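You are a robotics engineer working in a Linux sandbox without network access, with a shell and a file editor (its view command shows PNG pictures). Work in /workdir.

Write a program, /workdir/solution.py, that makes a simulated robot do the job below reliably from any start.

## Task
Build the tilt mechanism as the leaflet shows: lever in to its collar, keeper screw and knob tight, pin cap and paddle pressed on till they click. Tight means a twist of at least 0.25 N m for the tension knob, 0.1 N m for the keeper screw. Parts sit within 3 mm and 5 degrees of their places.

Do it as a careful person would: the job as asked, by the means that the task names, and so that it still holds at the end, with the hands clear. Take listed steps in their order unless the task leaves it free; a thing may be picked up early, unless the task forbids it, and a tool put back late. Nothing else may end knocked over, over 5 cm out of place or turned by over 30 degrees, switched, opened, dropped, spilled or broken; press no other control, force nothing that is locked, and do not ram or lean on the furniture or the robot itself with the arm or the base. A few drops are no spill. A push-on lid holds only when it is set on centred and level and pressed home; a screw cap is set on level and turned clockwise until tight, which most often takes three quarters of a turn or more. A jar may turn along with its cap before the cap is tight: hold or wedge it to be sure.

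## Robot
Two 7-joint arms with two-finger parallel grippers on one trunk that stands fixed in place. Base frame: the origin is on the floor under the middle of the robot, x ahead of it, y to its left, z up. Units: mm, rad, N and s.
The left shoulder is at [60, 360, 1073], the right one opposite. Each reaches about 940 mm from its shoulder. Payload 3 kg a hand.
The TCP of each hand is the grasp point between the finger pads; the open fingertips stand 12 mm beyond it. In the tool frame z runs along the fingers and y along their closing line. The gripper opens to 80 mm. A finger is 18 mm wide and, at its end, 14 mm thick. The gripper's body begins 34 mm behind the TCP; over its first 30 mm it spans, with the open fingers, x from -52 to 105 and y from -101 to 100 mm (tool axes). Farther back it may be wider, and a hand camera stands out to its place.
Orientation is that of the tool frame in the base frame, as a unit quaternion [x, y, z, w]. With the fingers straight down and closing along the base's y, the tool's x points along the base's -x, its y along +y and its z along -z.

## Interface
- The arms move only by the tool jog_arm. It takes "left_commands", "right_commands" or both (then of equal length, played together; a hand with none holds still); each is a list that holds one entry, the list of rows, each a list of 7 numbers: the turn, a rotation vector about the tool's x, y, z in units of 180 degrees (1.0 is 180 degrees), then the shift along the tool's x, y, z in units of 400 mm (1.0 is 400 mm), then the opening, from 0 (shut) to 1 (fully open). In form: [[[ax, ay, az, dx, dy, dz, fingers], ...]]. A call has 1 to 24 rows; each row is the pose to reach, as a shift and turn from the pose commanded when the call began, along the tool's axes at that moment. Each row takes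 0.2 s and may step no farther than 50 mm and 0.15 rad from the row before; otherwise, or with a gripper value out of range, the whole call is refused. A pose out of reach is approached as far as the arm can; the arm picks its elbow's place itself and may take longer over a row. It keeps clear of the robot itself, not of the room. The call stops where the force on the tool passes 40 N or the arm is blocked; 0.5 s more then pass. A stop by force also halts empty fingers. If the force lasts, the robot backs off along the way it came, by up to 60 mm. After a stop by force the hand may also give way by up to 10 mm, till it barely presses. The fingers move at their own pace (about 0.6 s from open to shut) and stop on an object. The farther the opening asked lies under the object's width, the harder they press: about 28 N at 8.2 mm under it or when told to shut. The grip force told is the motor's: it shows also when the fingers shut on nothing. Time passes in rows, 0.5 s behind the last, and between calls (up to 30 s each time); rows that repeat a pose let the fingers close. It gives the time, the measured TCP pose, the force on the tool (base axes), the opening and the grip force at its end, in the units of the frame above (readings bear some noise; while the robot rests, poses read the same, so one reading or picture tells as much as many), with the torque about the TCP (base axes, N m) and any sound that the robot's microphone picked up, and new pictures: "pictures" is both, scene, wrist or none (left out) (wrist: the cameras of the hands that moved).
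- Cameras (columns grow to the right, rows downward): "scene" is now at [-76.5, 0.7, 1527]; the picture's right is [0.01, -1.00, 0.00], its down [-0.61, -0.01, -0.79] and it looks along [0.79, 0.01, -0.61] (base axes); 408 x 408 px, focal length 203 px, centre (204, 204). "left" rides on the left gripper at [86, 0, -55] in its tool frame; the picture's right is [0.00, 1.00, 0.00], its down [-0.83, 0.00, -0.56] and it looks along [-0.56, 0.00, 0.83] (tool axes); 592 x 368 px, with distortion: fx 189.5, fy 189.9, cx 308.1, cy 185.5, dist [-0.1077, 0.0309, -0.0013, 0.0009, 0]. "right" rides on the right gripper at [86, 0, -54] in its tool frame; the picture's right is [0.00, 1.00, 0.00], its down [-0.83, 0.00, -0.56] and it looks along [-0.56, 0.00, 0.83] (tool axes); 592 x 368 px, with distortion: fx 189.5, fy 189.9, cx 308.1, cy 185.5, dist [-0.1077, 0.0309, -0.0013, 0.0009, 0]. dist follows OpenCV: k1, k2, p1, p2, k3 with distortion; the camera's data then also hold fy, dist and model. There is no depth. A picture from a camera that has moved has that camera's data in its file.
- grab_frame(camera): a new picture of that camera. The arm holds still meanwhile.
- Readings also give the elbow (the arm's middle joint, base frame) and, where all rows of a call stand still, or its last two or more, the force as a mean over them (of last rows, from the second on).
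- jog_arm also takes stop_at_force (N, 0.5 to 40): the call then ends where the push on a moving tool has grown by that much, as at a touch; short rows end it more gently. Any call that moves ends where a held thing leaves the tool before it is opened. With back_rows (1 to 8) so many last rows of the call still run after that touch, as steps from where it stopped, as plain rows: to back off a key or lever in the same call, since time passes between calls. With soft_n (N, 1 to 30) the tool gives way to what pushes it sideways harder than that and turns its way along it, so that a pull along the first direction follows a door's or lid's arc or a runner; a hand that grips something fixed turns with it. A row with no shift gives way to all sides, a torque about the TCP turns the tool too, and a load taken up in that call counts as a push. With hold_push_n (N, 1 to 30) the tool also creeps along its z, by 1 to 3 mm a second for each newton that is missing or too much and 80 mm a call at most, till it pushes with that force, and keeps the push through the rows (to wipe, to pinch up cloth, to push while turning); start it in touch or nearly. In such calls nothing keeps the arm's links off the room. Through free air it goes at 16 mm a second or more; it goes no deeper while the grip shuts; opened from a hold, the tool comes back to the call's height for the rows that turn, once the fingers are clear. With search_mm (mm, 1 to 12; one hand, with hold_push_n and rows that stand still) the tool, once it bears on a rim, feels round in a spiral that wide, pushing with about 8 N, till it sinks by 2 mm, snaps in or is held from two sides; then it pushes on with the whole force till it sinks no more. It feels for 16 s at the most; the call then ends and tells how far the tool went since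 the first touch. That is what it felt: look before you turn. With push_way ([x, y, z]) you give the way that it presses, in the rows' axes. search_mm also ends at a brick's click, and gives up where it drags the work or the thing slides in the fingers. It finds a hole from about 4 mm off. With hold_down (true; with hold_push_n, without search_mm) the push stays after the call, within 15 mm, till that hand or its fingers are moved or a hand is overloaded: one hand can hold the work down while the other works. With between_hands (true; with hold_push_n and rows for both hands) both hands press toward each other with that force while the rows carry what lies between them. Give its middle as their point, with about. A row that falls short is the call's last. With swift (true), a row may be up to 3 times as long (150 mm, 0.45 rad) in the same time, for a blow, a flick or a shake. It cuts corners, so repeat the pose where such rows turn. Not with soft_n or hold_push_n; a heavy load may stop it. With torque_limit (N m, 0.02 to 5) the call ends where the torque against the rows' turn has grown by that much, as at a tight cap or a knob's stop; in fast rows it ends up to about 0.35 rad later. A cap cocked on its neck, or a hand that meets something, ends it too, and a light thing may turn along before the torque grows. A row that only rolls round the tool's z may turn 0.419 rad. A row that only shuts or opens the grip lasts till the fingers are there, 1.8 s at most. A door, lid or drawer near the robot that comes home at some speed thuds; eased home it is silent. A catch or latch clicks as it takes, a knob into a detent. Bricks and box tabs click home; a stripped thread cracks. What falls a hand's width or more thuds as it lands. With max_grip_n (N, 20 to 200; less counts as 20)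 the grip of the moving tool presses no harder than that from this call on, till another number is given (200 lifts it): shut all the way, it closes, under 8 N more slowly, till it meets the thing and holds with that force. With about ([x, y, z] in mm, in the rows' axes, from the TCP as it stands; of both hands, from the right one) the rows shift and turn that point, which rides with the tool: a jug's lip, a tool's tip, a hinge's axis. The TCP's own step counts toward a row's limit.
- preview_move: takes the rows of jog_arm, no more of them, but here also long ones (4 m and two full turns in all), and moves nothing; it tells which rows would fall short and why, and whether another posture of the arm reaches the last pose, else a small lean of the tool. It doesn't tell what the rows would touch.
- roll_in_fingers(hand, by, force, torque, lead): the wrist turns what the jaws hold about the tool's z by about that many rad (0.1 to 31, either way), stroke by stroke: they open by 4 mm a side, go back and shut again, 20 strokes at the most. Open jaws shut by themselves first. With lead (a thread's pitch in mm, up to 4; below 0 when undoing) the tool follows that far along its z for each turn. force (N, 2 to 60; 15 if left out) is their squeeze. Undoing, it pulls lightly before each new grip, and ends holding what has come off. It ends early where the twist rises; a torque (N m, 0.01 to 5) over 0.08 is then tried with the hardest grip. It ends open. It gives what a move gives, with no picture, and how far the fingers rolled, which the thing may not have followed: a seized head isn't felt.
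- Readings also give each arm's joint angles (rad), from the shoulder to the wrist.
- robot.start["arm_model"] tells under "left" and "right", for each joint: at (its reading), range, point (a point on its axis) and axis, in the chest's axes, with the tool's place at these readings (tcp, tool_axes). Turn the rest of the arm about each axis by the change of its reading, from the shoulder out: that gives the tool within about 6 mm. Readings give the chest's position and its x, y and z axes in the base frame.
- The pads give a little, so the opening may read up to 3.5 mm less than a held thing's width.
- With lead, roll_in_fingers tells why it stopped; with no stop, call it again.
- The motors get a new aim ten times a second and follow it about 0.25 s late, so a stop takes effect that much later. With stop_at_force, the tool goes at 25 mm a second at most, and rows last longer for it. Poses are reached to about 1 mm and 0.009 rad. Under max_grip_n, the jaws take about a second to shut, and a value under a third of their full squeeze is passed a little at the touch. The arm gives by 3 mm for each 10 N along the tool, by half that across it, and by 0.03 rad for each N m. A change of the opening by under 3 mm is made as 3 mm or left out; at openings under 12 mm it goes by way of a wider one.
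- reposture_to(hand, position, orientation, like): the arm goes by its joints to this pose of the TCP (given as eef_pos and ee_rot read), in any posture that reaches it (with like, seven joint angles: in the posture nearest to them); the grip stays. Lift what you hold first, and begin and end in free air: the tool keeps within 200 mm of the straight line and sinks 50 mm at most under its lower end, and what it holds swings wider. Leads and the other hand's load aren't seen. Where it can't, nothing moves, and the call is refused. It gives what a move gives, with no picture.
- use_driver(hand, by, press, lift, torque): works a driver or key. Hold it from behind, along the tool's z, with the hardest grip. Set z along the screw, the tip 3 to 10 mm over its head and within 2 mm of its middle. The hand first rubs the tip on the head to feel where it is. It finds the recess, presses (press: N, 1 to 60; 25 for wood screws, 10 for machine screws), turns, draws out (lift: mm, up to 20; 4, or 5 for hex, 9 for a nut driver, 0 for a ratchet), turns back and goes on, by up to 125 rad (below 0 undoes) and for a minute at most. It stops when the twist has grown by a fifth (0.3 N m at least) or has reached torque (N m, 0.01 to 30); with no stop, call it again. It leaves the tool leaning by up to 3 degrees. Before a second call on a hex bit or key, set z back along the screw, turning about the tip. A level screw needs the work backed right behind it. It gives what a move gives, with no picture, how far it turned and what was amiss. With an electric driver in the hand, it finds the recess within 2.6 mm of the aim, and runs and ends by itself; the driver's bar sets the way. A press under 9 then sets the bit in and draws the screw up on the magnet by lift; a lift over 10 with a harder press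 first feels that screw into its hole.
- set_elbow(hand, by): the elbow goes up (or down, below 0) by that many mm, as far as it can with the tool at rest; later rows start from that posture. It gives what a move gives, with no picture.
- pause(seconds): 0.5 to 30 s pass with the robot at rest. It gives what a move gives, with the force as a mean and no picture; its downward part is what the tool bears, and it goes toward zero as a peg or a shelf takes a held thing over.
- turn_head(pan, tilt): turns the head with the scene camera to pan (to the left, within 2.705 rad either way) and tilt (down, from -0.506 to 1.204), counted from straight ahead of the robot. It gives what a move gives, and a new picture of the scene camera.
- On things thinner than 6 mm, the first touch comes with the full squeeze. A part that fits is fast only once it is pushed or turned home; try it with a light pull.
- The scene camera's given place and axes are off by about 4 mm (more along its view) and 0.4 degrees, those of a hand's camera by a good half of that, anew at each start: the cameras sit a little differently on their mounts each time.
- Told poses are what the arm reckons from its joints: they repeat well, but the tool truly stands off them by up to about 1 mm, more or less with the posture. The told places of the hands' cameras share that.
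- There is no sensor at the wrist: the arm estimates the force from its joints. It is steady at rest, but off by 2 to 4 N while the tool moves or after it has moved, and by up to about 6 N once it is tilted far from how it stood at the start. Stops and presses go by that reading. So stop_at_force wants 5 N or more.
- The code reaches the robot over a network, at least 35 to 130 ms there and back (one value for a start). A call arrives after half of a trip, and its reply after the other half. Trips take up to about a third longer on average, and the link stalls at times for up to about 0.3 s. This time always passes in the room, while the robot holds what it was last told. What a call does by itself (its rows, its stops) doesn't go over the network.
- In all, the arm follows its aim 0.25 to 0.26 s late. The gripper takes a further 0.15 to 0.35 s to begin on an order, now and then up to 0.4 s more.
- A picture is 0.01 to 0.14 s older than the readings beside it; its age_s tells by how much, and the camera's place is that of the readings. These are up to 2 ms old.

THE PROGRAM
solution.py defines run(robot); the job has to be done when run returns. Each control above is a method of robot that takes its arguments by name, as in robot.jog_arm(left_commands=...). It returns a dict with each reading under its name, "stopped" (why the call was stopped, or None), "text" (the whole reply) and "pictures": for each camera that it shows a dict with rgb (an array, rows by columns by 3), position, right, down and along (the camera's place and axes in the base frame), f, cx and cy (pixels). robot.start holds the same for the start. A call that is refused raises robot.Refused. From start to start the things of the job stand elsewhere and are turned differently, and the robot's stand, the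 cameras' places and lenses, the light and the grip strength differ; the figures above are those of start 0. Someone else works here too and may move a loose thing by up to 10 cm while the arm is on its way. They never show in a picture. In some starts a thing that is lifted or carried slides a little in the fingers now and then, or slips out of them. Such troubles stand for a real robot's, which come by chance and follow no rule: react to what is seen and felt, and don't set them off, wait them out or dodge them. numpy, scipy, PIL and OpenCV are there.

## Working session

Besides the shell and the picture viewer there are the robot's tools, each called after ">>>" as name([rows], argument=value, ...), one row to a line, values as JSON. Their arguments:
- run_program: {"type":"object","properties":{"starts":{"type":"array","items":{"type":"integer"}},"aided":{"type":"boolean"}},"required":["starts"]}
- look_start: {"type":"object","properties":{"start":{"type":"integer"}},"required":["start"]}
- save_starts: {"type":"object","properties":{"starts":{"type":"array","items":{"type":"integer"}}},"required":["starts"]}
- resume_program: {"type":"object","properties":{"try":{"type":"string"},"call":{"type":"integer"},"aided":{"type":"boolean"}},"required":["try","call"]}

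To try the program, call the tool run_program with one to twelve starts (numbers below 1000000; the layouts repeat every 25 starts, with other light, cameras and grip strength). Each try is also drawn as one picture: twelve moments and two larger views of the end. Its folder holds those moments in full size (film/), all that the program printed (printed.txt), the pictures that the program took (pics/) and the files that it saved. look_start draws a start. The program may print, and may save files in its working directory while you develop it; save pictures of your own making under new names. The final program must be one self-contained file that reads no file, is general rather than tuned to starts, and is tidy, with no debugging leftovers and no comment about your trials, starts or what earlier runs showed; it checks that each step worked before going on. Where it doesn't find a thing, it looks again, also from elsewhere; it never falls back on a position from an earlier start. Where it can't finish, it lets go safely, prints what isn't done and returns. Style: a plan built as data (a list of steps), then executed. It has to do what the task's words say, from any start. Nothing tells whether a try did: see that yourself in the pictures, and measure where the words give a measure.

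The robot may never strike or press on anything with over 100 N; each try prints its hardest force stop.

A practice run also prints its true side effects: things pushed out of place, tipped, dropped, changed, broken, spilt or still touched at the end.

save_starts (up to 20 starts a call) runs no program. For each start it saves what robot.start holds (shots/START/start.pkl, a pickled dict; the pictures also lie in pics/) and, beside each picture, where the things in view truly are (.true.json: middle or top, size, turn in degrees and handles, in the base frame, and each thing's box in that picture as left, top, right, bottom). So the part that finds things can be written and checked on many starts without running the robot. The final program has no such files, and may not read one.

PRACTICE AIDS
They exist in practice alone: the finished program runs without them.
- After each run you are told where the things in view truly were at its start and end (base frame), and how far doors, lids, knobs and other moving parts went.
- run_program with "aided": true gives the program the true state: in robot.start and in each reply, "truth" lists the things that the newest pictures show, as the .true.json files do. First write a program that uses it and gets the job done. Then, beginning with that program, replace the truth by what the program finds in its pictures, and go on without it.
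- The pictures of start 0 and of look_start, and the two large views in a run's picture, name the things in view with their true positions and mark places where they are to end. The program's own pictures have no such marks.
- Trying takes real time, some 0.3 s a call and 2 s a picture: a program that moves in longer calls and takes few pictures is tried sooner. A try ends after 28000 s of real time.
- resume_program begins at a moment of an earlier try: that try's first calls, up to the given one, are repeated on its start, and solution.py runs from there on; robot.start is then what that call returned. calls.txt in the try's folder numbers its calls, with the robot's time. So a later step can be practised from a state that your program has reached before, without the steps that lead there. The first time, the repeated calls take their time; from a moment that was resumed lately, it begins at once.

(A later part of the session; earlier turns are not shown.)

```bash
cd /workdir && cat src/h_steps.py | tail -n +271
```

```text
    if tip is not None:
        hand.grip = replace(hand.grip, pose=shift(-hand.move.grip.pose[:3, 3]) @ hand.move.grip.pose @ swing(tip, Z) @ shift(-tip))
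    return tip


def reseat(hand, tip):
    """Stands the screwdriver on its tip and brings the hand over it; with a soft grip, rocks the hand down the handle."""
    hand.line(shift(0, 0, -35) @ hand.aim, step=10)
    hand.feel(shift(0, 0, -25) @ hand.aim, force=5)
    hand.line(hand.aim @ shift(tip[0], tip[1], 2), step=1.5)
    for _ in range(6):
        if tip[2] > SLID_OUT and hand.pose[2, 3] - BOARD > SLID_OUT - 4 and hand.bears(hand.grip):
            hand.rows([hand.aim @ turn(Y, 6 * np.sin(k * np.pi / 4)) for k in range(1, 17)], hold_push_n=20, max_grip_n=20)
    hand.rows([hand.aim] * 3, max_grip_n=200)
    hand.rise(12)


def true_up(bench, hand):
    """Finds the screwdriver's tip over a free spot, and reseats it if it points far aside or has slid out."""
    spots = apply(bench.board, list(itertools.product(range(-70, 1, 10), range(100, 390, 10), [0])))
    spot = spots[cKDTree(bench.points(DRIVER)[:, :2]).query(spots[:, :2])[0].argmax()]
    bench.park(hand.other)
    approach(bench, hand, Place(shift(spot), np.outer((20, 25), Z), 0))
    tip = sight_tip(hand)
    for _ in range(2):
        if tip is not None and (norm(tip[:2] / (7, 4)) > 1 or tip[2] > SLID_OUT):
            reseat(hand, tip)
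            tip = sight_tip(hand)
    return tip is not None and norm(tip[:2]) < 12 and tip[2] < SLID_OUT + 6


def lay_driver(bench, hand):
    """For a screwdriver that has slid down in the left hand: stands its tip on the board, leans it over and lets go."""
    spot = apply(bench.board, (-65, 220, 0))
    hand.grip = replace(hand.grip, pose=shift(0, 0, 216 - hand.grip.pose[2, 3]) @ hand.grip.pose, width=45)
    bench.park(hand.other)
    bench.travel(hand, shift(spot + 245 * Z) @ turn(Z, 90) @ DOWN)
    hand.feel(shift(0, 0, -90) @ hand.aim, force=5, step=3)
    hand.feel(*(about(shift(0, 0, 2) @ hand.aim, spot, turn(X, -degrees)) for degrees in range(5, 71, 5)), force=12, step=5)
    bench.poses[DRIVER] = shift(spot + 102 * Y) @ turn(Z, 90) @ resting(DRIVER, *PARTS[DRIVER].rests[0])
    let_go(hand)


def pick_driver(bench):
    """Ends with the screwdriver in the right hand; where that cannot get at it, the left one passes it over."""
    if fetch(bench, DRIVER, on_floor(MEETING)).hand is bench.left:
        hand_over(bench, bench.left, FROM_ASIDE)


def take_driver(bench):
    """Ends with the screwdriver held from behind by the left hand."""
    if bench.left.held != DRIVER:
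        pick_driver(bench)
        lay = bench.right.move.source
        flats = inv(lay) @ frame(lay[:3, 2], lay[:3, 3])
        hand_over(bench, bench.right, [replace(grip, pose=flats @ grip.pose) for grip in FROM_BEHIND])
    if not true_up(bench, bench.left):
        if bench.left.bears(bench.left.grip):
            return_driver(bench)
        raise Trouble("the screwdriver does not sit straight in the left hand")


def screw_top(bench):
    """The top of the keeper screw's head, once it is driven home."""
    return bench.seat("screw") @ shift(0, 0, SHAPES["screw"].size[2])


def stroke(bench, hand, stray):
    """Winds the screwdriver back, sets its tip on the screw, presses, turns it by three quarters and lifts it.

    stray is how far the tip has moved in the tool's frame since it was seen; the turn takes that back.
    Returns the tip's height over the driven screw's top, whether the screw bore a firm twist, and the new stray.
    """
    back = np.degrees(hand.arm.limits[6, 1] - 0.5 - hand.joints[6])
    shares = np.r_[np.linspace(0, 1, int(abs(back) / 18) + 2)[1:], 1]
    hand.rows([about(hand.aim, bench.pose(DRIVER)[:3, 3], turn(Z, share * back)) for share in shares], swift=True)
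    take_aim(bench, hand)
    hand.aim, hand.doubt = hand.pose, np.zeros(2)
    spot, yaw = screw_top(bench)[:3, 3], heading(bench.pose(DRIVER))
    aimed = lambda: hand.aim @ inv(hand.grip.pose)
    turned = lambda: (yaw - heading(aimed()) + 30) % 360 - 30
    at = lambda z, degrees: shift(*spot[:2], z) @ turn(Z, yaw - degrees) @ hand.grip.pose @ shift(stray * (degrees / 270 - 1))
    twist = lambda steps, **limit: hand.rows([at(aimed()[2, 3], turned() + step) for step in steps], hold_push_n=10, **limit)

    hand.feel(at(aimed()[2, 3] - 3, 0), at(spot[2] - 6, 0), force=5, step=1.5)
    twist([0] * 3)
    tight = False
    for _ in range(8):
        if tight or turned() > 260 or not hand.bears(hand.grip):
            break
        if twist(np.arange(4, 272 - turned(), 4)[:23], torque_limit=0.3)["stopped"] or hand.moment[2] > 0.3:
            twist([0, 0, 0, 3, 6, 9, 12, 12, 12])
            tight = hand.moment[2] > 0.4
    if tight:
        twist([-4, -8])
    height = bench.pose(DRIVER)[2, 3] - spot[2]
    take_aim(bench, hand)
    stray = 0.6 * np.r_[(screw_top(bench) - bench.pose(DRIVER))[:2, 3], 0] @ hand.pose[:3, :3]  # the rest springs back
    hand.rise(12)
    return height, tight, stray


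def turn_down(bench, hand, stray):
    """Makes strokes while each one sinks by what the thread allows; returns how many, and whether the screw is tight."""
    before = None
    for count in itertools.count(1):
        height, tight, stray = stroke(bench, hand, stray)
        gain, before = min(LOOSE - height, STROKE_LEAD) if count == 1 else before - height, height
        if not hand.bears(hand.grip):
            raise Trouble("the screwdriver has left the fingers")
        if tight or height < DRIVEN[0] or not 0.2 < gain / STROKE_LEAD < 2.2:
            return count, tight and DRIVEN[0] < height < DRIVEN[1]


def drive_screw(bench):
    """Turns the keeper screw in till it is down and tight. Where the strokes stop gaining, the tip is measured anew."""
    misses = 0
    while misses < 6:
        take_driver(bench)
        approach(bench, bench.left, Place(screw_top(bench), np.outer((12, 26), Z), 0))
        strokes, tight = turn_down(bench, bench.left, NUDGES[int(misses)])
        if tight:
            bench.mounted["screw"], bench.screw_tight = SEATS["screw"], True
            return bench.left.line(shift(0, 0, 25) @ bench.left.aim, step=10)
        misses += 1 if strokes < 3 else 0.2
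    raise Trouble("the keeper screw is not down and tight")


def return_driver(bench):
    home = bench.homes.get(DRIVER)
    if home is None:
        return
    if bench.left.held == DRIVER:
        hand_over(bench, bench.left, FROM_ASIDE)
    else:
        pick_driver(bench)
    places = [on_floor(shift(-nearer, 0, up) @ home) for nearer in (0, 8, 16, 24) for up in (0, 4)]  # it may have lain at the edge of reach
    costs = [access(bench, bench.right, DRIVER, bench.right.move.grip, place, bench.cloud(bench.right))[0] for place in places]
    set_down(bench, bench.right, places[np.argmin(costs + 0.7 * np.arange(len(places)))])
    locate(bench, DRIVER)
    there = bench.poses[DRIVER]
    if norm(bench.middle(DRIVER) - apply(home, SHAPES[DRIVER].middle)) > 38 or angle(there[:3, 2], home[:3, 2]) > 20:
        raise Trouble("the screwdriver is not back in its place")
    del bench.homes[DRIVER]


def withdraw(bench):
    for hand in bench.hands:
        bench.park(hand)


# ---------------------------------------------------------------- the plan

PLAN = [
    ("find the parts", survey),
    ("bring the plate within reach of both hands", bring_plate),
    ("calibrate the hand cameras on the plate", calibrate_cameras),
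    ("set the rubber stop on its peg", mount, "stop"),
    ("lower the housing between the cheeks", mount, "housing"),
    ("push the pivot pin through", mount, "pin"),
    ("press the pin cap on", press_on, "cap"),
    ("set the spring over the stud", mount, "spring"),
    ("set the sleeve over the spring", mount, "sleeve"),
    ("lay the washer on the spring", mount, "washer"),
    ("screw the tension knob on tight", screw_on_knob),
    ("push the lever in to its collar", mount, "lever"),
    ("set the keeper over the lever", mount, "keeper"),
    ("set the keeper screw in its hole", set_screw, "screw"),
    ("tighten the keeper screw", drive_screw),
    ("put the screwdriver back", return_driver),
    ("press the paddle on", press_on, "paddle"),
    ("stand the gas lift in the socket", mount, "gas lift"),
    ("take the hands away", withdraw),
]
TRIES = 7


def put_down(bench, hand):
    """Sets the load down where it came from, or else on a free spot."""
    name, cloud = hand.held, bench.cloud(hand)
    known = {"plate": [bench.board @ WORK], DRIVER: [bench.homes.get(DRIVER)]}.get(name, []) + [hand.move.source]
    free = (pose for spot in free_spots(bench, name) for pose in free_poses(bench, name, spot, PARTS[name].rests))
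    for place in map(on_floor, itertools.chain(known, free)):
        if access(bench, hand, name, hand.move.grip, place, cloud)[0] < np.inf:
            return set_down(bench, hand, place)
    raise Trouble(f"there is no place to set the {name} down")


def recover(bench):
    """After a trouble: notes what the hands have lost and sets down what they hold, except a screwdriver ready for use."""
    bench.watcher = None
    for hand in bench.hands:
        name = hand.held
        ready = name == DRIVER and hand.move.grip.pose[2, 2] < -0.99
        if hand.drift > 1.7 and name != "plate":
            bench.unwind(hand)
        if name and not hand.pinches():
            toppled = shift(bench.middle(name)) @ resting(name, *LYING)
            bench.poses[name] = grounded(name, toppled if ready else bench.pose(name), BOARD)
            hand.held = hand.grip = None
        elif name and not ready:
            put_down(bench, hand)
        elif name and not hand.bears(hand.grip):
            lay_driver(bench, hand)


def resume(bench, action):
    """Gets ready to try a step again; the keeper and its screw may have been upset as long as they are loose."""
    recover(bench)
    if action not in (drive_screw, return_driver) and bench.left.held:
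        return_driver(bench)
    for name in ("keeper", "screw"):
        if name in bench.mounted and not bench.screw_tight:
            check_seat(bench, bench.right, name)


def attempt(bench, action, *arguments):
    try:
        action(bench, *arguments)
        return True
    except Trouble as trouble:
        print(f"  trouble: {trouble}")
        return False


def give_up(bench, steps):
    for action in (recover, return_driver, withdraw):
        if "board" in bench.poses:
            any(attempt(bench, action) for _ in range(2))
    print("Not done: " + "; ".join(title for title, *_ in steps))


def run(robot):
    bench, index, failures, went_well = Bench(robot), 0, [0] * len(PLAN), True
    while index < len(PLAN):
        title, action, *part = PLAN[index]
        print(title)
        went_well = (went_well or attempt(bench, resume, action)) and attempt(bench, action, *part)
        failures[index] += not went_well
        if failures[index] == TRIES:
            return give_up(bench, PLAN[index:])
        undone = [i for i, (_, _, *part) in enumerate(PLAN[:index]) if part and part[0] not in bench.mounted]
        index = min(undone + [index + went_well])
    print("The tilt mechanism is built.")
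```

```bash
cd /workdir && cat src/a_geometry.py src/b_models.py
```

```text
"""Builds the chair tilt mechanism of the leaflet with two arms and their hand cameras.

Every part has a small solid model. The models are found in the pictures by their edges, they tell the
planner where a hand has room, and they give each part's seat on the plate. The job itself is the list
PLAN at the end of this file. Lengths are in mm, angles in degrees unless named otherwise; poses are 4 x 4.
"""
import copy
import itertools
import re
from contextlib import suppress
from dataclasses import dataclass, field, replace
from functools import cached_property

import cv2
import numpy as np
from scipy.spatial import cKDTree
from scipy.spatial.transform import Rotation


class Trouble(Exception):
    """Something did not go as planned; the step may be tried again."""


# ---------------------------------------------------------------- poses

X, Y, Z = np.eye(3)


def norm(v):
    return np.linalg.norm(v, axis=-1)


def unit(v):
    v = np.asarray(v, float)
    return v / np.maximum(norm(v), 1e-9)[..., None]


def shift(*v):
    pose = np.eye(4)
    pose[:3, 3] = np.ravel(v)
    return pose


def turn(axis, degrees):
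    pose = np.eye(4)
    pose[:3, :3] = cv2.Rodrigues(unit(axis) * np.radians(degrees))[0]
    return pose


def twist(v):
    """The pose that shifts by v[:3] and turns by the rotation vector v[3:]."""
    return shift(v[:3]) @ turn(v[3:], norm(v[3:]))


def rigid(rotation, origin):
    """A pose from a rotation matrix that may have been rounded."""
    pose = shift(origin)
    pose[:3, :3] = Rotation.from_matrix(rotation).as_matrix()
    return pose


def inv(pose):
    out = np.eye(4)
    out[:3, :3] = pose[:3, :3].T
    out[:3, 3] = -pose[:3, 3] @ pose[:3, :3]
    return out


def apply(pose, points):
    return np.asarray(points, float) @ pose[:3, :3].T + pose[:3, 3]


def rotvec(pose):
    return Rotation.from_matrix(pose[..., :3, :3]).as_rotvec(degrees=True)


def apart(a, b):
    """How far two poses differ; a degree counts as 1 mm."""
    return max(norm(a[:3, 3] - b[:3, 3]), norm(rotvec(inv(a) @ b)))


def heading(pose):
    return np.degrees(np.arctan2(pose[1, 0], pose[0, 0]))


def angle(a, b):
    return np.degrees(np.arccos(np.clip((unit(a) * unit(b)).sum(-1), -1, 1)))


def swing(a, b):
    """The least turn that takes direction a to direction b."""
    axis = np.cross(a, b)
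    return turn(axis if norm(axis) > 1e-9 else frame(a)[:3, 0], angle(a, b))


def frame(z, origin=(0, 0, 0)):
    """A pose whose z axis is the given direction and whose y axis is level."""
    z = unit(z)
    y = unit(np.cross(Z, z)) if abs(z[2]) < 0.9999 else Y
    pose = shift(origin)
    pose[:3, :3] = np.column_stack([np.cross(y, z), y, z])
    return pose


def about(pose, point, rotation):
    return shift(point) @ rotation @ shift(-np.asarray(point)) @ pose


def blend(a, b, share):
    v = rotvec(inv(a) @ b)
    pose = a @ turn(v, norm(v) * share)
    pose[:3, 3] = a[:3, 3] + share * (b[:3, 3] - a[:3, 3])
    return pose


DOWN = turn(Y, 180)


# ---------------------------------------------------------------- solid models

class Shape:
    """A union of convex solids, with the edges that a camera can see and a cloud of surface points."""

    def __init__(self, step=3.0):
        self.step = step
        self.solids, self.rods = [], []
        self.points = self.tangents = self.cloud = self.corners = np.zeros((0, 3))

    @property
    def middle(self):
        return (self.corners.min(0) + self.corners.max(0)) / 2

    @property
    def size(self):
        return np.ptp(self.corners, axis=0)

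    @cached_property
    def skin(self):
        """Some evenly spread points of the surface, counted from the middle, and their normals."""
        points = np.random.default_rng(0).uniform(self.corners.min(0) - 1, self.corners.max(0) + 1, (40000, 3))
        points, chosen = points[np.abs(self.distance(points) - 0.4) < 0.4], [0]
        while len(chosen) < 120:
            chosen.append(cKDTree(points[chosen]).query(points)[0].argmax())
        points = points[chosen]
        normals = unit(np.stack([self.distance(points + step) - self.distance(points - step) for step in 0.3 * np.eye(3)], 1))
        return np.float32([points - 0.6 * normals - self.middle, normals])

    def between(self, low, high):
        return self.cloud[(self.cloud[:, 2] >= low) & (self.cloud[:, 2] <= high)]

    def _edge(self, points, tangents):
        self.points = np.vstack([self.points, points])
        self.tangents = np.vstack([self.tangents, np.broadcast_to(tangents, np.shape(points))])
        return self

    def line(self, a, b):
        a, b = np.array(a, float), np.array(b, float)
        n = int(norm(b - a) / self.step + 0.4)
        return self._edge(a + (b - a) * ((np.arange(n) + 0.5) / max(n, 1))[:, None], unit(b - a))

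    def loop(self, corners):
        for i in range(len(corners)):
            self.line(corners[i - 1], corners[i])
        return self

    def ring(self, centre, axis, radius):
        u, v = frame(axis)[:3, :2].T
        n = max(12, int(2 * np.pi * radius / self.step) // 4 * 4)
        t = np.arange(n)[:, None] * 2 * np.pi / n
        return self._edge(centre + radius * (u * np.cos(t) + v * np.sin(t)), v * np.cos(t) - u * np.sin(t))

    def _solid(self, low, high, normals):
        """Adds the convex solid between two matching outlines."""
        corners = np.vstack([low, high])
        self.solids.append((normals, (corners @ normals.T).max(0)))
        self.corners = np.vstack([self.corners, corners])
        spans = lambda a, b, gap: np.linspace(a, b, int(np.max(norm(b - a)) / gap) + 2)
        rims = [np.vstack([spans(c[i - 1], c[i], 4)[1:] for i in range(len(c))]) for c in (low, high)]
        if len(rims[0]) != len(rims[1]):
            rims = [low, high]
        caps = [spans(r[::2], r.mean(0) + 0 * r[::2], 8).reshape(-1, 3) for r in rims]
        walls = [spans(low, high, 4).reshape(-1, 3), spans(rims[0][::2], rims[1][::2], 8).reshape(-1, 3)]
        cloud = np.vstack([self.cloud, *rims, *walls, *caps])
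        self.cloud = cloud[np.sort(np.unique(np.round(cloud / 3), axis=0, return_index=True)[1])]

    def prism(self, outline, low, high, axes=(0, 1, 2), edges=True):
        basis = np.eye(3)[list(axes)]
        a, b = (np.c_[np.array(outline, float), np.full(len(outline), h)] @ basis for h in (low, high))
        sides = unit(np.cross(np.roll(a, -1, 0) - a, basis[2]))
        sides *= np.sign(((a - a.mean(0)) * sides).sum(1))[:, None]
        self._solid(a, b, np.vstack([sides, basis[2], -basis[2]]))
        if edges:
            self.loop(a).loop(b)
            for p, q in zip(a, b):
                self.line(p, q)
        return self

    def box(self, x, y, z, edges=True):
        return self.prism([(x[0], y[0]), (x[1], y[0]), (x[1], y[1]), (x[0], y[1])], *z, edges=edges)

    def rod(self, low, high, radius, top=None, at=(0, 0), rims=(True, True), edges=True):
        """A cylinder or cone along z."""
        top = radius if top is None else top
        a, b = np.array([*at, low], float), np.array([*at, high], float)
        t = np.arange(16)[:, None] * np.pi / 8
        out = X * np.cos(t) + Y * np.sin(t)
        sides = unit(np.c_[out[:, :2], np.full(16, (radius - top) / (high - low))])
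        self._solid(a + out * radius, b + out * top, np.vstack([sides, Z, -Z]))
        if edges:
            self.rods.append((a, b, radius, top))
            for wanted, centre, r in zip(rims, (a, b), (radius, top)):
                if wanted:
                    self.ring(centre, Z, r)
        return self

    def turned(self, *profile):
        """A solid of revolution about z through the given (height, radius) pairs."""
        profile = [(profile[0][0], 0), *profile, (profile[-1][0], 0)]
        for before, (z0, r0), (z1, r1), after in zip(profile, profile[1:], profile[2:], profile[3:]):
            if z1 > z0:
                self.rod(z0, z1, r0, r1, rims=(before[0] == z0 and before[1] < r0, after[0] == z1 and after[1] < r1))
        return self

    def edges(self, eye):
        """The edge points and their tangents that are seen from eye."""
        points, tangents = [self.points], [self.tangents]
        for a, b, r0, r1 in self.rods:
            n = int((b[2] - a[2]) / self.step + 0.4)
            toward = (eye - a) * (1, 1, 0)
            c = min(r0 / max(norm(toward), 1e-6), 1)
            share = ((np.arange(n) + 0.5) / max(n, 1))[:, None]
            for side in (1, -1):
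                out = unit(toward) * c + side * np.cross(Z, unit(toward)) * np.sqrt(1 - c * c)
                points.append(a + (b - a) * share + out * (r0 + (r1 - r0) * share))
                tangents.append(np.tile(unit(b - a + out * (r1 - r0)), (n, 1)))
        points, tangents = np.vstack(points), np.vstack(tangents)
        seen = ~self.hides(points, eye, -0.2)
        return points[seen], tangents[seen]

    def hides(self, points, eye, grow):
        """Which points have a part of the shape between them and the eye."""
        def crosses(normals, offsets, points):
            rate = normals @ (eye - points).T
            t = ((offsets + grow)[:, None] - normals @ points.T) / np.where(np.abs(rate) < 1e-9, 1e-9, rate)
            return np.where(rate <= -1e-9, t, 0).max(0, initial=0) < np.where(rate > -1e-9, t, 1).min(0, initial=1)

        if not self.solids:
            return np.zeros(len(points), bool)
        hidden = crosses(np.vstack([np.eye(3), -np.eye(3)]), np.r_[self.corners.max(0), -self.corners.min(0)], points)
        if hidden.any():
            hidden[hidden] = np.any([crosses(*solid, points[hidden]) for solid in self.solids], 0)
        return hidden

    def distance(self, points):
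        """A lower bound of each point's distance from the shape, negative inside."""
        return np.min([(normals @ points.T - offsets[:, None]).max(0) for normals, offsets in self.solids], 0)


def plate_shape():
    """x runs toward the stud, y to the side of the pin's head, z up from the foot."""
    s = Shape(4).box((-125, 125), (-88, 88), (0, 18)).box((-112.5, 112.5), (-58.4, 45.1), (18, 20.8), edges=False)
    half = [(83.7, 45.1), (83.7, 80.3), (112.5, 80.3), (112.5, -80.3), (83.7, -80.3), (83.7, -58.4)]
    s.loop([(x, y, 20.5) for x, y in half + [(-x, y) for x, y in half[::-1]]])
    for side in (1, -1):
        s.prism([(-98.2, 20.5), (39.7, 20.5), (39.7, 32), (21.7, 65), (-62.5, 65), (-98.2, 28)],
                *sorted((30.2 * side, 33 * side)), axes=(0, 2, 1))
        for y in (30.2 * side, 33 * side):
            s.ring((PIVOT[0], y, PIVOT[1]), Y, 4.6).ring((LEVER_HOLE[0], y, LEVER_HOLE[1]), Y, 4.3)
        s.ring((98.4, 67.2 * side, 23), Z, 6.6).ring((-98.4, 67.2 * side, 23), Z, 6.6)
    s.rod(20.5, 31.3, 3.1, at=(PEG, 0)).rod(20.5, 82, 3.8, at=(STUD, 0))
    for y in ((-57.6, -54.2), (-36.8, -33.3)):
        s.box((-87.3, -63.4), y, (55.7, 58))
    return s.box((-87.3, -63.4), (-57.6, -33.3), (20.5, 55.7)).ring((*SCREW_HOLE, 55.7), Z, 2.7)


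def housing_shape():
    s = Shape(3).box((-75, 8.4), (-28.8, 28.8), (0, 50.7)).box((8.4, 74.8), (-24.4, 24.4), (0, 3.6))
    s.rod(50.7, 77.2, 19.5, at=(SOCKET, 0)).ring((SOCKET, 0, 77.2), Z, 15.2).ring((51.2, 0, 5.5), Z, 10.3)
    for y in (-28.8, 28.8):
        s.ring((-9.4, y, 22.3), Y, 4.3).ring((-61.5, y, 31), Y, 4.3)
    return s


def keeper_shape():
    s = Shape(2).box((-26.2, -0.9), (-7.6, 7.6), (18, 40.3)).box((-0.9, 25.9), (-7.6, 7.6), (18, 20.5))
    s.box((-26.2, -18.5), (-7.6, 7.6), (0, 18)).box((-9.2, -0.9), (-7.6, 7.6), (0, 18))
    return s.ring((15.9, 0, 20.5), Z, 3)


def paddle_shape():
    outline = [(-9, 24), (9, 24), (21.3, 41), (21.3, 70.5), (15, 77), (-15, 77), (-21.3, 70.5), (-21.3, 41)]
    return Shape(3).prism(outline, -7.7, 7.7, axes=(1, 2, 0)).rod(0, 24, 7.5)


def gripper_shape(opening):
    """In the tool's frame; all but the fingers is drawn a little too large."""
    s = Shape().prism([(-21, -32), (21, -32), (34, -72), (34, -122), (-34, -122), (-34, -72)], -106, 106, (0, 2, 1), False)
    for side in (1, -1):
        y = lambda d: side * (opening / 2 + d)
        s.box((-9.2, 9.2), sorted((y(0), y(14))), (-5, 12.4), False)
        s.prism([(y(8), -5), (y(14), -5), (y(26), -24), (y(26), -34), (y(10), -34)], -10.5, 10.5, (1, 2, 0), False)
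    s.box((-55, -25), (-27, 27), (-86, -34), False).box((20, 78), (-83, -20), (-150, -103), False)
    s.prism([(73, -56), (93, -42), (117, -66), (100, -86), (30, -104), (30, -83)], -22, 22, (0, 2, 1), False)
    return s.rod(-290, -100, 50, edges=False)


def board_shape():
    """The parts board with its wooden cradles; z is 0 on its top."""
    s = Shape(10).loop([(-175, -450, 0), (175, -450, 0), (175, 450, 0), (-175, 450, 0)])
    for x, half, places, top in ((-134, 10, (295, 340), 15), (-139, 10, (-110, -270), 15),
                                 (-78, 21, (-155,), 30), (-78, 31, (-248, -316), 30)):
        for y in places:
            s.box((x - half, x + half), (y - 6, y + 6), (0, top), False)
    return s.box((-155, -125), (-405, -375), (0, 16), False).rod(0, 7, 10, at=(-5, 325), edges=False)


def surroundings_shape():
    """The room that the leaflet and the cloth take up behind the board, and the board's label."""
    s = Shape().prism([(190, -9), (400, -9), (400, 300), (365, 300)], -340, 340, (0, 2, 1), False)
    return s.box((60, 300), (480, 700), (-9, 80), False).box((-174, -154), (314, 444), (-2, -1), False)


def pad_marks(opening):
    """The edges between the dark pads and the fingers, as the hand's own camera sees them."""
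    s = Shape(1.5)
    for side in (1, -1):
        inner, outer = side * (opening / 2 + 2), side * (opening / 2 + 9)
        s.line((9.6, inner, 8), (9.6, outer, 8)).line((9.6, outer, 7), (9.6, outer, -4.8))
        s.line((8.6, outer, -5.85), (-8.6, outer, -5.85)).line((-9.6, outer - side, -5.85), (-9.6, inner + side, -5.85))
    return s


# Places on the plate and in the housing.
PEG, STUD, SOCKET = -20.3, 65.4, -35.5
PIVOT, LEVER_HOLE, SCREW_HOLE = (5.8, 43), (-46.2, 52), (-75.3, -45.5)

# Round parts have their z along their axis and their origin at the end that goes in first.
SHAPES = {
    "board": board_shape(),
    "surroundings": surroundings_shape(),
    "plate": plate_shape(),
    "stop": Shape(2).rod(0, 14, 11).ring((0, 0, 14), Z, 4.3),
    "housing": housing_shape(),
    "pin": Shape(2).turned((0, 2.3), (4, 3.9), (78, 3.9), (78, 7.9), (91.5, 7.9)),
    "cap": Shape(1.5).turned((0, 8.4), (15.2, 8.4), (16.7, 7)),
    "spring": Shape(2.5).rod(0, 39.2, 17).ring((0, 0, 39.2), Z, 13.1),
    "sleeve": Shape(3).rod(0, 37, 23).ring((0, 0, 37), Z, 18.5),
    "washer": Shape(2).rod(0, 4.8, 17.1).ring((0, 0, 4.8), Z, 5.3),
    "knob": Shape(3).turned((0, 16), (4, 16), (4, 24.3), (9, 26.7), (37, 26.7), (42, 24.3)),
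    "lever": Shape(3).turned((0, 2.4), (5, 3.8), (74, 3.8), (74, 8.7), (77.3, 8.7), (77.3, 3.8), (220, 3.8)),
    "keeper": keeper_shape(),
    "screw": Shape(1).turned((0, 2.35), (11.7, 2.35), (11.7, 4.8), (14.5, 4.8), (15.6, 3.7)),
    "paddle": paddle_shape(),
    "gas lift": Shape(4).turned((0, 12), (25, 13.9), (85, 13.9), (85, 24.4), (200, 24.4)),
    "screwdriver": Shape(3).turned((0, 1.2), (4, 2.3), (103.5, 2.3), (103.5, 10.3), (107.5, 12.7), (126.5, 12.5), (152, 16),
                                   (195.5, 16.8), (204, 10)).ring((0, 0, 126.5), Z, 12.6).ring((0, 0, 191.5), Z, 16.8),
}

SHAPES["screwdriver"].corners[:, 0] *= 0.8  # its handle is flatter than it is wide

SEATS = {
    "stop": shift(PEG, 0, 21),
    "housing": shift(14.8, 0, 21),
    "pin": frame(Y, (PIVOT[0], -45, PIVOT[1])),
    "cap": frame(-Y, (PIVOT[0], -33.3, PIVOT[1])),
    "spring": shift(STUD, 0, 25),
    "sleeve": shift(STUD, 0, 25),
    "washer": shift(STUD, 0, 65),
    "knob": shift(STUD, 0, 70),
    "lever": frame(-Y, (LEVER_HOLE[0], 41, LEVER_HOLE[1])),
    "keeper": shift(SCREW_HOLE[0] + 15.9, SCREW_HOLE[1], 37.7) @ turn(Z, 180),
    "screw": shift(*SCREW_HOLE, 46.5),
    "paddle": frame(-Y, (LEVER_HOLE[0], -157.3, LEVER_HOLE[1])),
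    "gas lift": shift(14.8 + SOCKET, 0, 72),
}

BOARD, TABLE = 749.0, 740.0
WORK = shift(-55, 55, 0) @ turn(Z, -10)  # here the plate has all its feet on the board, and both hands reach all round it
```

```bash
cd /workdir && cat src/b_parts.py src/c_camera.py
```

```text
# ---------------------------------------------------------------- the parts: how they look, lie, are held and go in

@dataclass(eq=False)
class Grip:
    pose: np.ndarray  # the tool in the part's frame
    width: float
    cost: float = 0
    rough: bool = False  # good only for moving the part to a better place
    doubt: float = 0  # how much narrower than width the part may turn out between the fingers
    play: float = 12  # how much wider the fingers stand as they come down
    squeeze: float = 0  # the opening asked to hold the part
    hand: str = None  # the only hand that may use it


@dataclass
class Part:
    hand: str
    paints: list  # colours, each with the range of z that has it
    rests: list  # how it may lie: the slope of its z and its spin about it; the proper way comes first
    spin: float  # it is the same when turned about its z by this much
    grips: list
    way: list = ()  # the shifts from its seat through which it goes in
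    home: float = 3  # how far short of the way's last point it may stop
    plain: float = 0.3  # the least share of its edges that shows when it is in its seat
    cradle: np.ndarray = None  # where the board keeps it
    pace: float = 2  # its step into the seat, in mm a row
    push: float = 9  # the force at which it counts as held up on its way in
    stray: tuple = (X, Y)  # the ways in which it may be off when it is held up, the likelier one first
    give: float = 0  # how much farther short it may stop after each try to the side

    @cached_property
    def turns(self):
        return np.array([turn(Z, degrees) for degrees in np.arange(0, 360, self.spin)])


def grips(z, width, pitches, spins=(0,), at=(0, 0), x=0, back=0, cost=0, **kind):
    """Grips across a part at the height z, the first pitch and spin being the best. Pitch 0 is from its top."""
    return [Grip(shift(*at, z) @ turn(Z, spin) @ turn(Y, pitch) @ DOWN @ shift(x, 0, -back), width,
                 cost + 0.7 * i + 0.1 * j, **kind) for i, pitch in enumerate(pitches) for j, spin in enumerate(spins)]


def any_way(name, closing, width, centres, backs=(9,), xs=(0,)):
    """Rough grips from all round a closing line; of each kind of value the first is the best."""
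    hand, cloud = gripper_shape(width + 7), SHAPES[name].cloud
    found = [Grip(shift(centre) @ swing(Y, sign * unit(closing)) @ turn(Y, pitch) @ DOWN @ shift(x, 0, -back), width, AWKWARD + i + j + k, True, 2, 7)
             for (i, centre), (j, back), (k, x) in itertools.product(*map(enumerate, (centres, backs, xs)))
             for sign in (1, -1)[:1 + (PARTS[name].spin == 360)] for pitch in range(0, 360, 15)]
    return [grip for grip in found if hand.distance(apply(inv(grip.pose), cloud)).min() > 1]


def along(*heights):
    return np.outer(heights, Z)


def straight(start, end=0):
    return [(0, 0, start), (0, 0, end)]


def lowest(name, pose):
    return apply(pose, SHAPES[name].corners)[:, 2].min()


def grounded(name, pose, height):
    return shift(0, 0, height - lowest(name, pose)) @ pose


def resting(name, slope, spin):
    """The pose of a part that lies on a floor at the origin."""
    pose = turn(Y, 90 - slope) @ turn(Z, spin)
    return grounded(name, shift(-apply(pose, SHAPES[name].middle)) @ pose, 0)


DRIVER = "screwdriver"
PEBBLES = ("stop", "cap", "washer", "knob", "keeper", "screw")  # small and solid enough to be taken from any side
REVERSIBLE = ("stop", "spring", "sleeve", "washer")  # the same either way up
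AWKWARD = 7  # grips of this cost are the last resort
UPRIGHT, LYING, INVERTED, SIDES = (90, 0), (0, 0), (-90, 0), [(0, 90), (0, -90), (0, 180)]
DARK, GREY = [("dark", 0, 999)], [("grey", 0, 999)]
SOFT = {"squeeze": 18.8, "doubt": 2}
TUMBLED = (45, -45, 60, -60, 90, -90, 135, -135)

# In the order in which they are looked for: what is easy to tell comes first.
PARTS = {
    "plate": Part("left", [("dark", 19, 21)], [UPRIGHT], 360,
                  grips(55, 66, (0, -12, 12, -24, 24), (0, 180), at=(-5, 0))),
    "gas lift": Part("right", [("grey", 0, 85), ("dark", 85, 200)], [LYING], 7.5,
                     grips(128, 49, (90, -90)) + grips(137, 49, (90, -90), cost=1.5), straight(36), 8, stray=(2 * X, 2 * Y), cradle=frame(-Y, (-78, -140, 28))),
    "housing": Part("left", DARK, [UPRIGHT, *SIDES, INVERTED, (-49, 0), (-38, 180)], 360,
                    grips(66, 39, (0,), (90, 270, 75, 105, 255, 285), at=(SOCKET, 0))
                    + grips(68, 39, (-15, -28, 15), (90, 270), at=(SOCKET, 0), cost=1)
                    + grips(68, 39, (0, -15, -28), (45, 135, 225, 315, 0, 180), at=(SOCKET, 0), cost=2, rough=True)
                    + grips(69, 39, TUMBLED[:4], (90, 270), at=(SOCKET, 0), cost=4), straight(68), plain=0.17, stray=(1.3 * Y, 0.6 * Y)),
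    DRIVER: Part("right", [("red", 104, 126), ("dark", 126, 192)], [(4, 0)], 7.5,
                 grips(149, 33, (-107, -100), back=8, hand="right") + grips(149, 33, (-105, -98), back=11, cost=3, play=7, hand="right")
                 + grips(180, 33, (60, 50), back=8, hand="left") + grips(180, 33, (-60, -50), (180,), back=8, hand="left")),
    "paddle": Part("right", DARK, [LYING, (0, 90)], 180,
                   grips(12, 15, (90, 75), (0, 5, -5, 7, -7), back=9)
                   + grips(55, 42.6, (90, -90, 75, -75), back=8, cost=2, rough=True), straight(30), 12, 0.2),
    "lever": Part("right", DARK, [(-2, 0)], 7.5, grips(118, 7.6, (90, 75), back=6.5) + grips(118, 7.6, (90, -90), back=9.5, cost=2),
                  straight(86), 2, 0.4, stray=(2.8 * X, 1.6 * Y), cradle=frame(-Y, (-139, -80, 14))),
    "pin": Part("left", GREY, [(3, 0)], 15, grips(85, 15.8, (-50, -60, -70), x=-5.7, back=8.7)
                + grips(50, 7.8, (-90, 90), back=8, cost=2, rough=True), straight(90), 4, 0.35, stray=(2 * X, 1.4 * Y), cradle=frame(Y, (-134, 275.3, 14))),
    "washer": Part("left", GREY, [UPRIGHT], 15, grips(11, 34.2, (0,)) + grips(13.4, 34.2, (0,), cost=2), straight(24), 6,
                   cradle=shift(-5, 325, 7)),
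    "stop": Part("left", [("red", 0, 99)], [UPRIGHT, LYING], 7.5,
                 grips(15, 22, (0,), **SOFT) + grips(16.3, 22, (-15, -28, 15), cost=1, rough=True, **SOFT)
                 + grips(7, 22, (60, -60, 90), back=7, cost=3, rough=True, **SOFT), straight(50), 8),
    "cap": Part("right", [("orange", 0, 99)], [UPRIGHT, LYING, INVERTED], 15,
                grips(17, 16.8, (-28,)) + grips(16.5, 16.8, (0, -15, 15), cost=1, rough=True)
                + grips(11, 16.8, (-75, -60), back=9, cost=3) + grips(9, 16.8, (60, 90), back=9, cost=4, rough=True)
                + grips(-0.3, 16.8, (152, -152, 160, -160), cost=4, rough=True), straight(22), 6, 0.36),
    "keeper": Part("right", GREY, [UPRIGHT, *SIDES, INVERTED, (56, 0), (-54, 0)], 360,
                   grips(38, 25.3, (-10, -20, -30), (-90,), at=(-13.5, 0)) + grips(38, 25.3, (10, 20), (90,), at=(-13.5, 0), cost=2)
                   + grips(36, 15.2, (0, -20, 20), (0, 180), at=(-13.5, 0), cost=2, rough=True)
                   + grips(33, 25.3, (-60, 60, -90, 90), (-90, 90), at=(-13.5, 0), back=9, cost=4, rough=True),
                   [(0, 1.5, 26), (0, 1.5, 9), (0, 0, 6), (0, 0, 0)], 2.6, 0.4, pace=1.2, stray=(1.5 * Y, 0.8 * X)),
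    "sleeve": Part("left", GREY, [UPRIGHT, LYING], 15,
                   grips(36, 46, (0, -15, -28, 15)) + grips(26, 46, TUMBLED, back=6, cost=3), straight(64), 8),
    "spring": Part("left", GREY, [UPRIGHT, LYING], 15,
                   grips(36, 34, (0, -15, -28, 15)) + grips(28, 34, TUMBLED, back=4, cost=3), straight(64), 2.5),
    "knob": Part("left", DARK, [UPRIGHT, LYING, INVERTED], 15,
                 grips(32, 52.5, (0,), doubt=2) + grips(34, 52.5, (-15, -28, 15), cost=1, rough=True, doubt=2)
                 + grips(28, 52.5, TUMBLED, back=7, cost=3, rough=True, doubt=2), straight(20, 10), 2.5, 0.13),
    "screw": Part("right", [("speck", 0, 99)], [(14, 0), INVERTED], 15,
                  grips(13.4, 9.6, (76,), x=5.5, back=8.3)
                  + [grip for x in (0, 5, -5) for grip in grips(4, 4.7, (155, 180, 205), x=x, back=6.5, cost=2 + abs(x), rough=True)],
                  [(0.3, 0, 17), (0.3, 0, 10), (0, 0, 7)], 1, pace=0.8, push=6, stray=(0.8 * Y, 0.8 * X), give=0.2),
}

# For parts that have fallen awkwardly: the closing line, the width, and where the pads may lie.
ASIDE = (0, 5, -5)
for part_name, *pinch in [
        ("gas lift", Y, 49, along(124, 108, 140), (2, 8)),
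        ("housing", Y, 57.6, [(-30, 0, 30), (-30, 0, 14), (-30, 0, 42), (-55, 0, 30), (-6, 0, 30)], (2, 10)),
        ("housing", X, 39, [(SOCKET, 0, 68)], (4, 9)),
        ("housing", Z, 50.7, [(-4, 0, 25.3), (-4, 18, 25.3), (-4, -18, 25.3)], (4,)),
        (DRIVER, Y, 33, along(149, 175, 125), (8, 3)),
        (DRIVER, Y, 4.6, along(90, 75), (9.5,)),
        ("paddle", Y, 15, along(12)),
        ("paddle", Y, 42.6, along(55)),
        ("paddle", X, 15.4, along(55, 68, 12), (2, 10)),
        ("lever", Y, 7.6, along(118, 95, 145, 60, 170, 35), (9.5,), ASIDE),
        ("pin", Y, 7.8, along(60, 40, 20), (9.5,), ASIDE),
        ("pin", Y, 15.8, along(85), (9,), ASIDE),
        ("washer", Y, 34.2, along(2.4), (9, 4), ASIDE),
        ("stop", Y, 22, along(7, 11), (9,), ASIDE),
        ("cap", Y, 16.8, along(9, 13, 4), (9,), ASIDE),
        ("keeper", Y, 15.2, [(-13.5, 0, 30)], (4, 10), ASIDE),
        ("keeper", X, 25.3, [(-13.5, 0, 33)], (9,), ASIDE),
        ("sleeve", Y, 46, along(26, 10), (4, 9)),
        ("spring", Y, 34, along(28, 11), (4, 9)),
        ("knob", Y, 52.5, along(28, 14), (4, 9)),
        ("screw", Y, 9.6, along(13.4), (9.6,), ASIDE)]:
    PARTS[part_name].grips += any_way(part_name, *pinch)


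# ---------------------------------------------------------------- pictures and edge fitting

def camera_pose(picture):
    return rigid(np.column_stack([picture["right"], picture["down"], picture["along"]]), picture["position"])


class Shot:
    """One picture of a hand's camera, with where it was taken from."""

    def __init__(self, picture, hand):
        self.rgb = np.asarray(picture["rgb"], np.float32)
        self.smooth = cv2.GaussianBlur(self.rgb, (0, 0), 0.6)
        self.focal = np.array([picture["f"], picture["fy"]])
        self.centre = np.array([picture["cx"], picture["cy"]])
        self.dist = np.array(picture["dist"], float)
        self.told, self.hand, self.tool, self.opening = camera_pose(picture), hand, hand.pose, hand.opening
        self.blockers = [(hand.shape(), hand.pose)]

    @property
    def camera(self):
        return self.told @ twist(self.hand.mount)

    @cached_property
    def tone(self):
        return cv2.GaussianBlur(np.log(self.rgb.mean(2) + 15), (0, 0), 1)

    @cached_property
    def grain(self):
        """The cosine and sine of twice the direction of the short edges, fading where they are faint."""
        x, y = (cv2.Sobel(np.log(self.smooth + 15), -1, *order, scale=1 / 8) for order in ((1, 0), (0, 1)))
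        grain = np.dstack([(y * y - x * x).mean(2), -2 * (x * y).mean(2)]) / ((x * x + y * y).mean(2, keepdims=True) + 0.03 ** 2)
        half = np.arctan2(grain[..., 1], grain[..., 0]) / 2
        pixels, along = np.indices(half.shape[::-1]).T, np.dstack([np.cos(half), np.sin(half)])
        goes_on = np.min([(self.sample(grain, pixels + k * along) * unit(grain)).sum(2) for k in (-15, 15)], 0)
        return np.float32(grain * ramp(goes_on, 0.3, 0.1)[..., None])

    def _distort(self, x, y):
        k1, k2, p1, p2, k3 = self.dist
        r2 = np.minimum(x * x + y * y, 5)
        k = 1 + r2 * (k1 + r2 * (k2 + r2 * k3))
        return np.stack([x * k + 2 * p1 * x * y + p2 * (r2 + 2 * x * x), y * k + p1 * (r2 + 2 * y * y) + 2 * p2 * x * y], -1)

    def project(self, points):
        c = apply(inv(self.camera), points)
        depth = np.maximum(c[..., 2], 1e-3)
        return self._distort(c[..., 0] / depth, c[..., 1] / depth) * self.focal + self.centre

    def rays(self, pixels):
        goal = (np.asarray(pixels, float) - self.centre) / self.focal
        xy = goal.copy()
        for _ in range(12):
            xy += goal - self._distort(xy[..., 0], xy[..., 1])
        return unit(np.concatenate([xy, np.ones_like(xy[..., :1])], -1) @ self.camera[:3, :3].T)

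    def sees(self, points, blockers=(), margin=1.2):
        """Which points lie inside the picture and behind none of the blockers."""
        u, v = self.project(points).T
        seen = (u > 4) & (v > 4) & (u < self.rgb.shape[1] - 5) & (v < self.rgb.shape[0] - 5)
        eye = self.camera[:3, 3]
        for shape, pose in [*self.blockers, *blockers]:
            if seen.any():
                back = inv(pose)
                solids = shape if shape is not self.blockers[0][0] else shape.front
                seen[seen] = ~solids.hides(apply(back, points[seen]), apply(back, eye), margin)
        return seen

    def sample(self, image, pixels, method=cv2.INTER_LINEAR):
        grid = np.asarray(pixels, np.float32).reshape(-1, 2)
        rows = -(-len(grid) // 4096)
        padded = np.resize(grid, (rows, min(len(grid), 4096), 2))
        values = cv2.remap(image, padded[..., 0], padded[..., 1], method, borderMode=cv2.BORDER_REPLICATE)
        return values.reshape(-1, *image.shape[2:])[:len(grid)].reshape(*np.shape(pixels)[:-1], *image.shape[2:])

    def outline(self, shape, pose, blockers=(), everything=False):
        """The model's visible edge points, their pixels and the edges' normals in the picture."""
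        points, tangents = shape.edges(apply(inv(pose), self.camera[:3, 3]))
        points, tangents = apply(pose, points), tangents @ pose[:3, :3].T
        if not everything:
            seen = self.sees(points, blockers)
            points, tangents = points[seen], tangents[seen]
        pixels = self.project(points)
        along = unit(self.project(points + 0.1 * tangents) - pixels)
        return points, pixels, along[:, ::-1] * (-1, 1)

    def along_edges(self, shape, pose, moves):
        """How many of the model's edge points have an edge of their direction, for each move in the picture."""
        eye = apply(inv(pose), self.camera[:3, 3])
        points, tangents = shape.edges(eye)
        pixels = self.project(apply(pose, points))
        x, y = unit(self.project(apply(pose, points + 0.1 * tangents)) - pixels).T
        wanted = np.c_[x * x - y * y, 2 * x * y] * norm(np.cross(tangents, unit(eye)))[:, None]
        return (self.sample(self.grain, pixels + moves) * wanted).sum((-1, -2))

    def match(self, shape, pose, reach, blockers=(), everything=False):
        """Looks across each model edge for the picture's edge.

        Returns the points, the pixels that each moves across its edge per mm, the edge's offset and its weight.
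        """
        points, pixels, normals = self.outline(shape, pose, blockers, everything)
        if not len(points):
            return points, points, np.zeros(0), np.zeros(0)
        steps = np.arange(-reach - 1, reach + 1.01, 0.5)
        across = pixels[:, None] + normals[:, None] * steps[:, None]
        along = (normals[:, ::-1] * (1, -1))[:, None]
        profile = sum(self.sample(self.smooth, across + k * along, cv2.INTER_CUBIC) for k in (-1, 0, 1)) / 3
        slope, steps = norm(profile[:, 2:] - profile[:, :-2]), steps[1:-1]
        middle = slope[:, 1:-1]
        peaks = (middle > slope[:, :-2]) & (middle >= slope[:, 2:])
        merit = peaks * np.sqrt(middle) * np.exp(-0.85 * (steps[1:-1] / reach) ** 2)
        i, j = np.arange(len(points)), merit.argmax(1) + 1
        a, b, c = slope[i, j - 1], slope[i, j], slope[i, j + 1]
        offsets = steps[j] + np.clip(0.25 * (a - c) / np.minimum(a - 2 * b + c, -1e-6), -0.5, 0.5)
        gains = np.stack([((self.project(points + 0.1 * axis) - pixels) * normals).sum(1) * 10 for axis in np.eye(3)], 1)
        return points, gains, offsets, np.clip((b - 5) / 20, 0, 1) * peaks.any(1)


def leverage(points, gains, axes):
    """Pixels per mm of shift and per degree of turn about the axes of a pose."""
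    turning = np.cross(points - axes[:3, 3], gains) * np.pi / 180
    return np.hstack([gains @ axes[:3, :3], turning @ axes[:3, :3]])


def robust_step(jacobian, offsets, weights, slack, so_far, reach):
    """A least-squares step that disregards outliers and is drawn back by the slack."""
    prior, step = 1 / np.maximum(np.asarray(slack, float), 1e-4) ** 2, np.zeros(len(slack))
    for width in (0.6, 0.4, 0.3, 0.25, 0.25):
        w = weights / (1 + ((offsets - jacobian @ step) / (max(reach, 1.6) * width)) ** 2) ** 2
        step = np.linalg.solve(jacobian.T @ (jacobian * w[:, None]) + np.diag(prior), jacobian.T @ (w * offsets) - prior * so_far)
    return step


@dataclass
class Fit:
    pose: np.ndarray
    support: float  # the share of the visible edge that the pictures confirm
    count: int


def fit(shape, pose, shots, slack, reaches=(4, 3, 2, 1.5), blockers=(), axes=None):
    """Moves a model onto its edges in the shots. slack: how far it may shift along and turn about the axes."""
    axes = shift(apply(pose, shape.corners.mean(0))) if axes is None else axes
    delta, now = np.zeros(6), pose
    for reach in reaches:
        points, gains, offsets, weights = map(np.concatenate, zip(*(s.match(shape, now, reach, blockers) for s in shots)))
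        jacobian = leverage(points, gains, axes @ shift(delta[:3]))
        step = robust_step(jacobian, offsets, weights, slack, delta, reach)
        delta = delta + step
        now = axes @ twist(delta) @ inv(axes) @ pose
    support = (weights * np.exp(-((offsets - jacobian @ step) / 0.7) ** 2)).sum() / max(len(weights), 1)
    return Fit(rigid(now[:3, :3], now[:3, 3]), support, len(weights))


def find_pads(hand, shots):
    """A first value of how the camera sits on its mount, from where the dark pads show."""
    grid = np.arange(-8, 8.1, 0.5)
    trials = np.array([(x, y, z) for z in np.arange(-13, 12, 1.0) for x in grid for y in grid])
    merit = np.zeros(len(trials))
    hand.mount = np.zeros(6)
    for shot in shots:
        points, pixels, normals = shot.outline(pad_marks(shot.opening), shot.tool, everything=True)
        middles = np.outer(np.sign(apply(inv(shot.tool), points)[:, 1]), (0, shot.opening / 2 + 4, 0)) + Z
        normals = normals * np.sign(((pixels - shot.project(apply(shot.tool, middles))) * normals).sum(1))[:, None]
        moved = shot.project(points - (trials @ shot.camera[:3, :3].T)[:, None])
        merit += np.tanh(2 * (shot.sample(shot.tone, moved + normals) - shot.sample(shot.tone, moved - normals))).mean(1)
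    hand.mount[:3] = trials[merit.argmax()]


def calibrate(hand, shots, plate=None):
    """Refines the camera's mount from the pads and, if given, from the plate, whose refined pose is returned."""
    slack, delta = np.array([2, 2, 3, 0.25, 0.25, 0.25, 5, 5, 5, 0.05, 0.05, 2]), np.zeros(6)
    for reach in (2.5, 2, 1.5, 1.5):
        blocks = []
        for shot in shots:
            points, gains, offsets, weights = shot.match(pad_marks(shot.opening), shot.tool, reach, everything=True)
            blocks.append((np.c_[-leverage(points, gains, shot.camera), 0 * gains, 0 * gains], offsets, weights * 8 / len(shots)))
            if plate is not None:
                now = plate @ twist(delta)
                points, gains, offsets, weights = shot.match(SHAPES["plate"], now, reach)
                blocks.append((np.c_[-leverage(points, gains, shot.camera), leverage(points, gains, now)], offsets, weights * 0.3))
        step = robust_step(*map(np.concatenate, zip(*blocks)), slack, np.r_[hand.mount, delta], reach)
        hand.mount, delta = hand.mount + step[:6], delta + step[6:]
    return None if plate is None else plate @ twist(delta)
```

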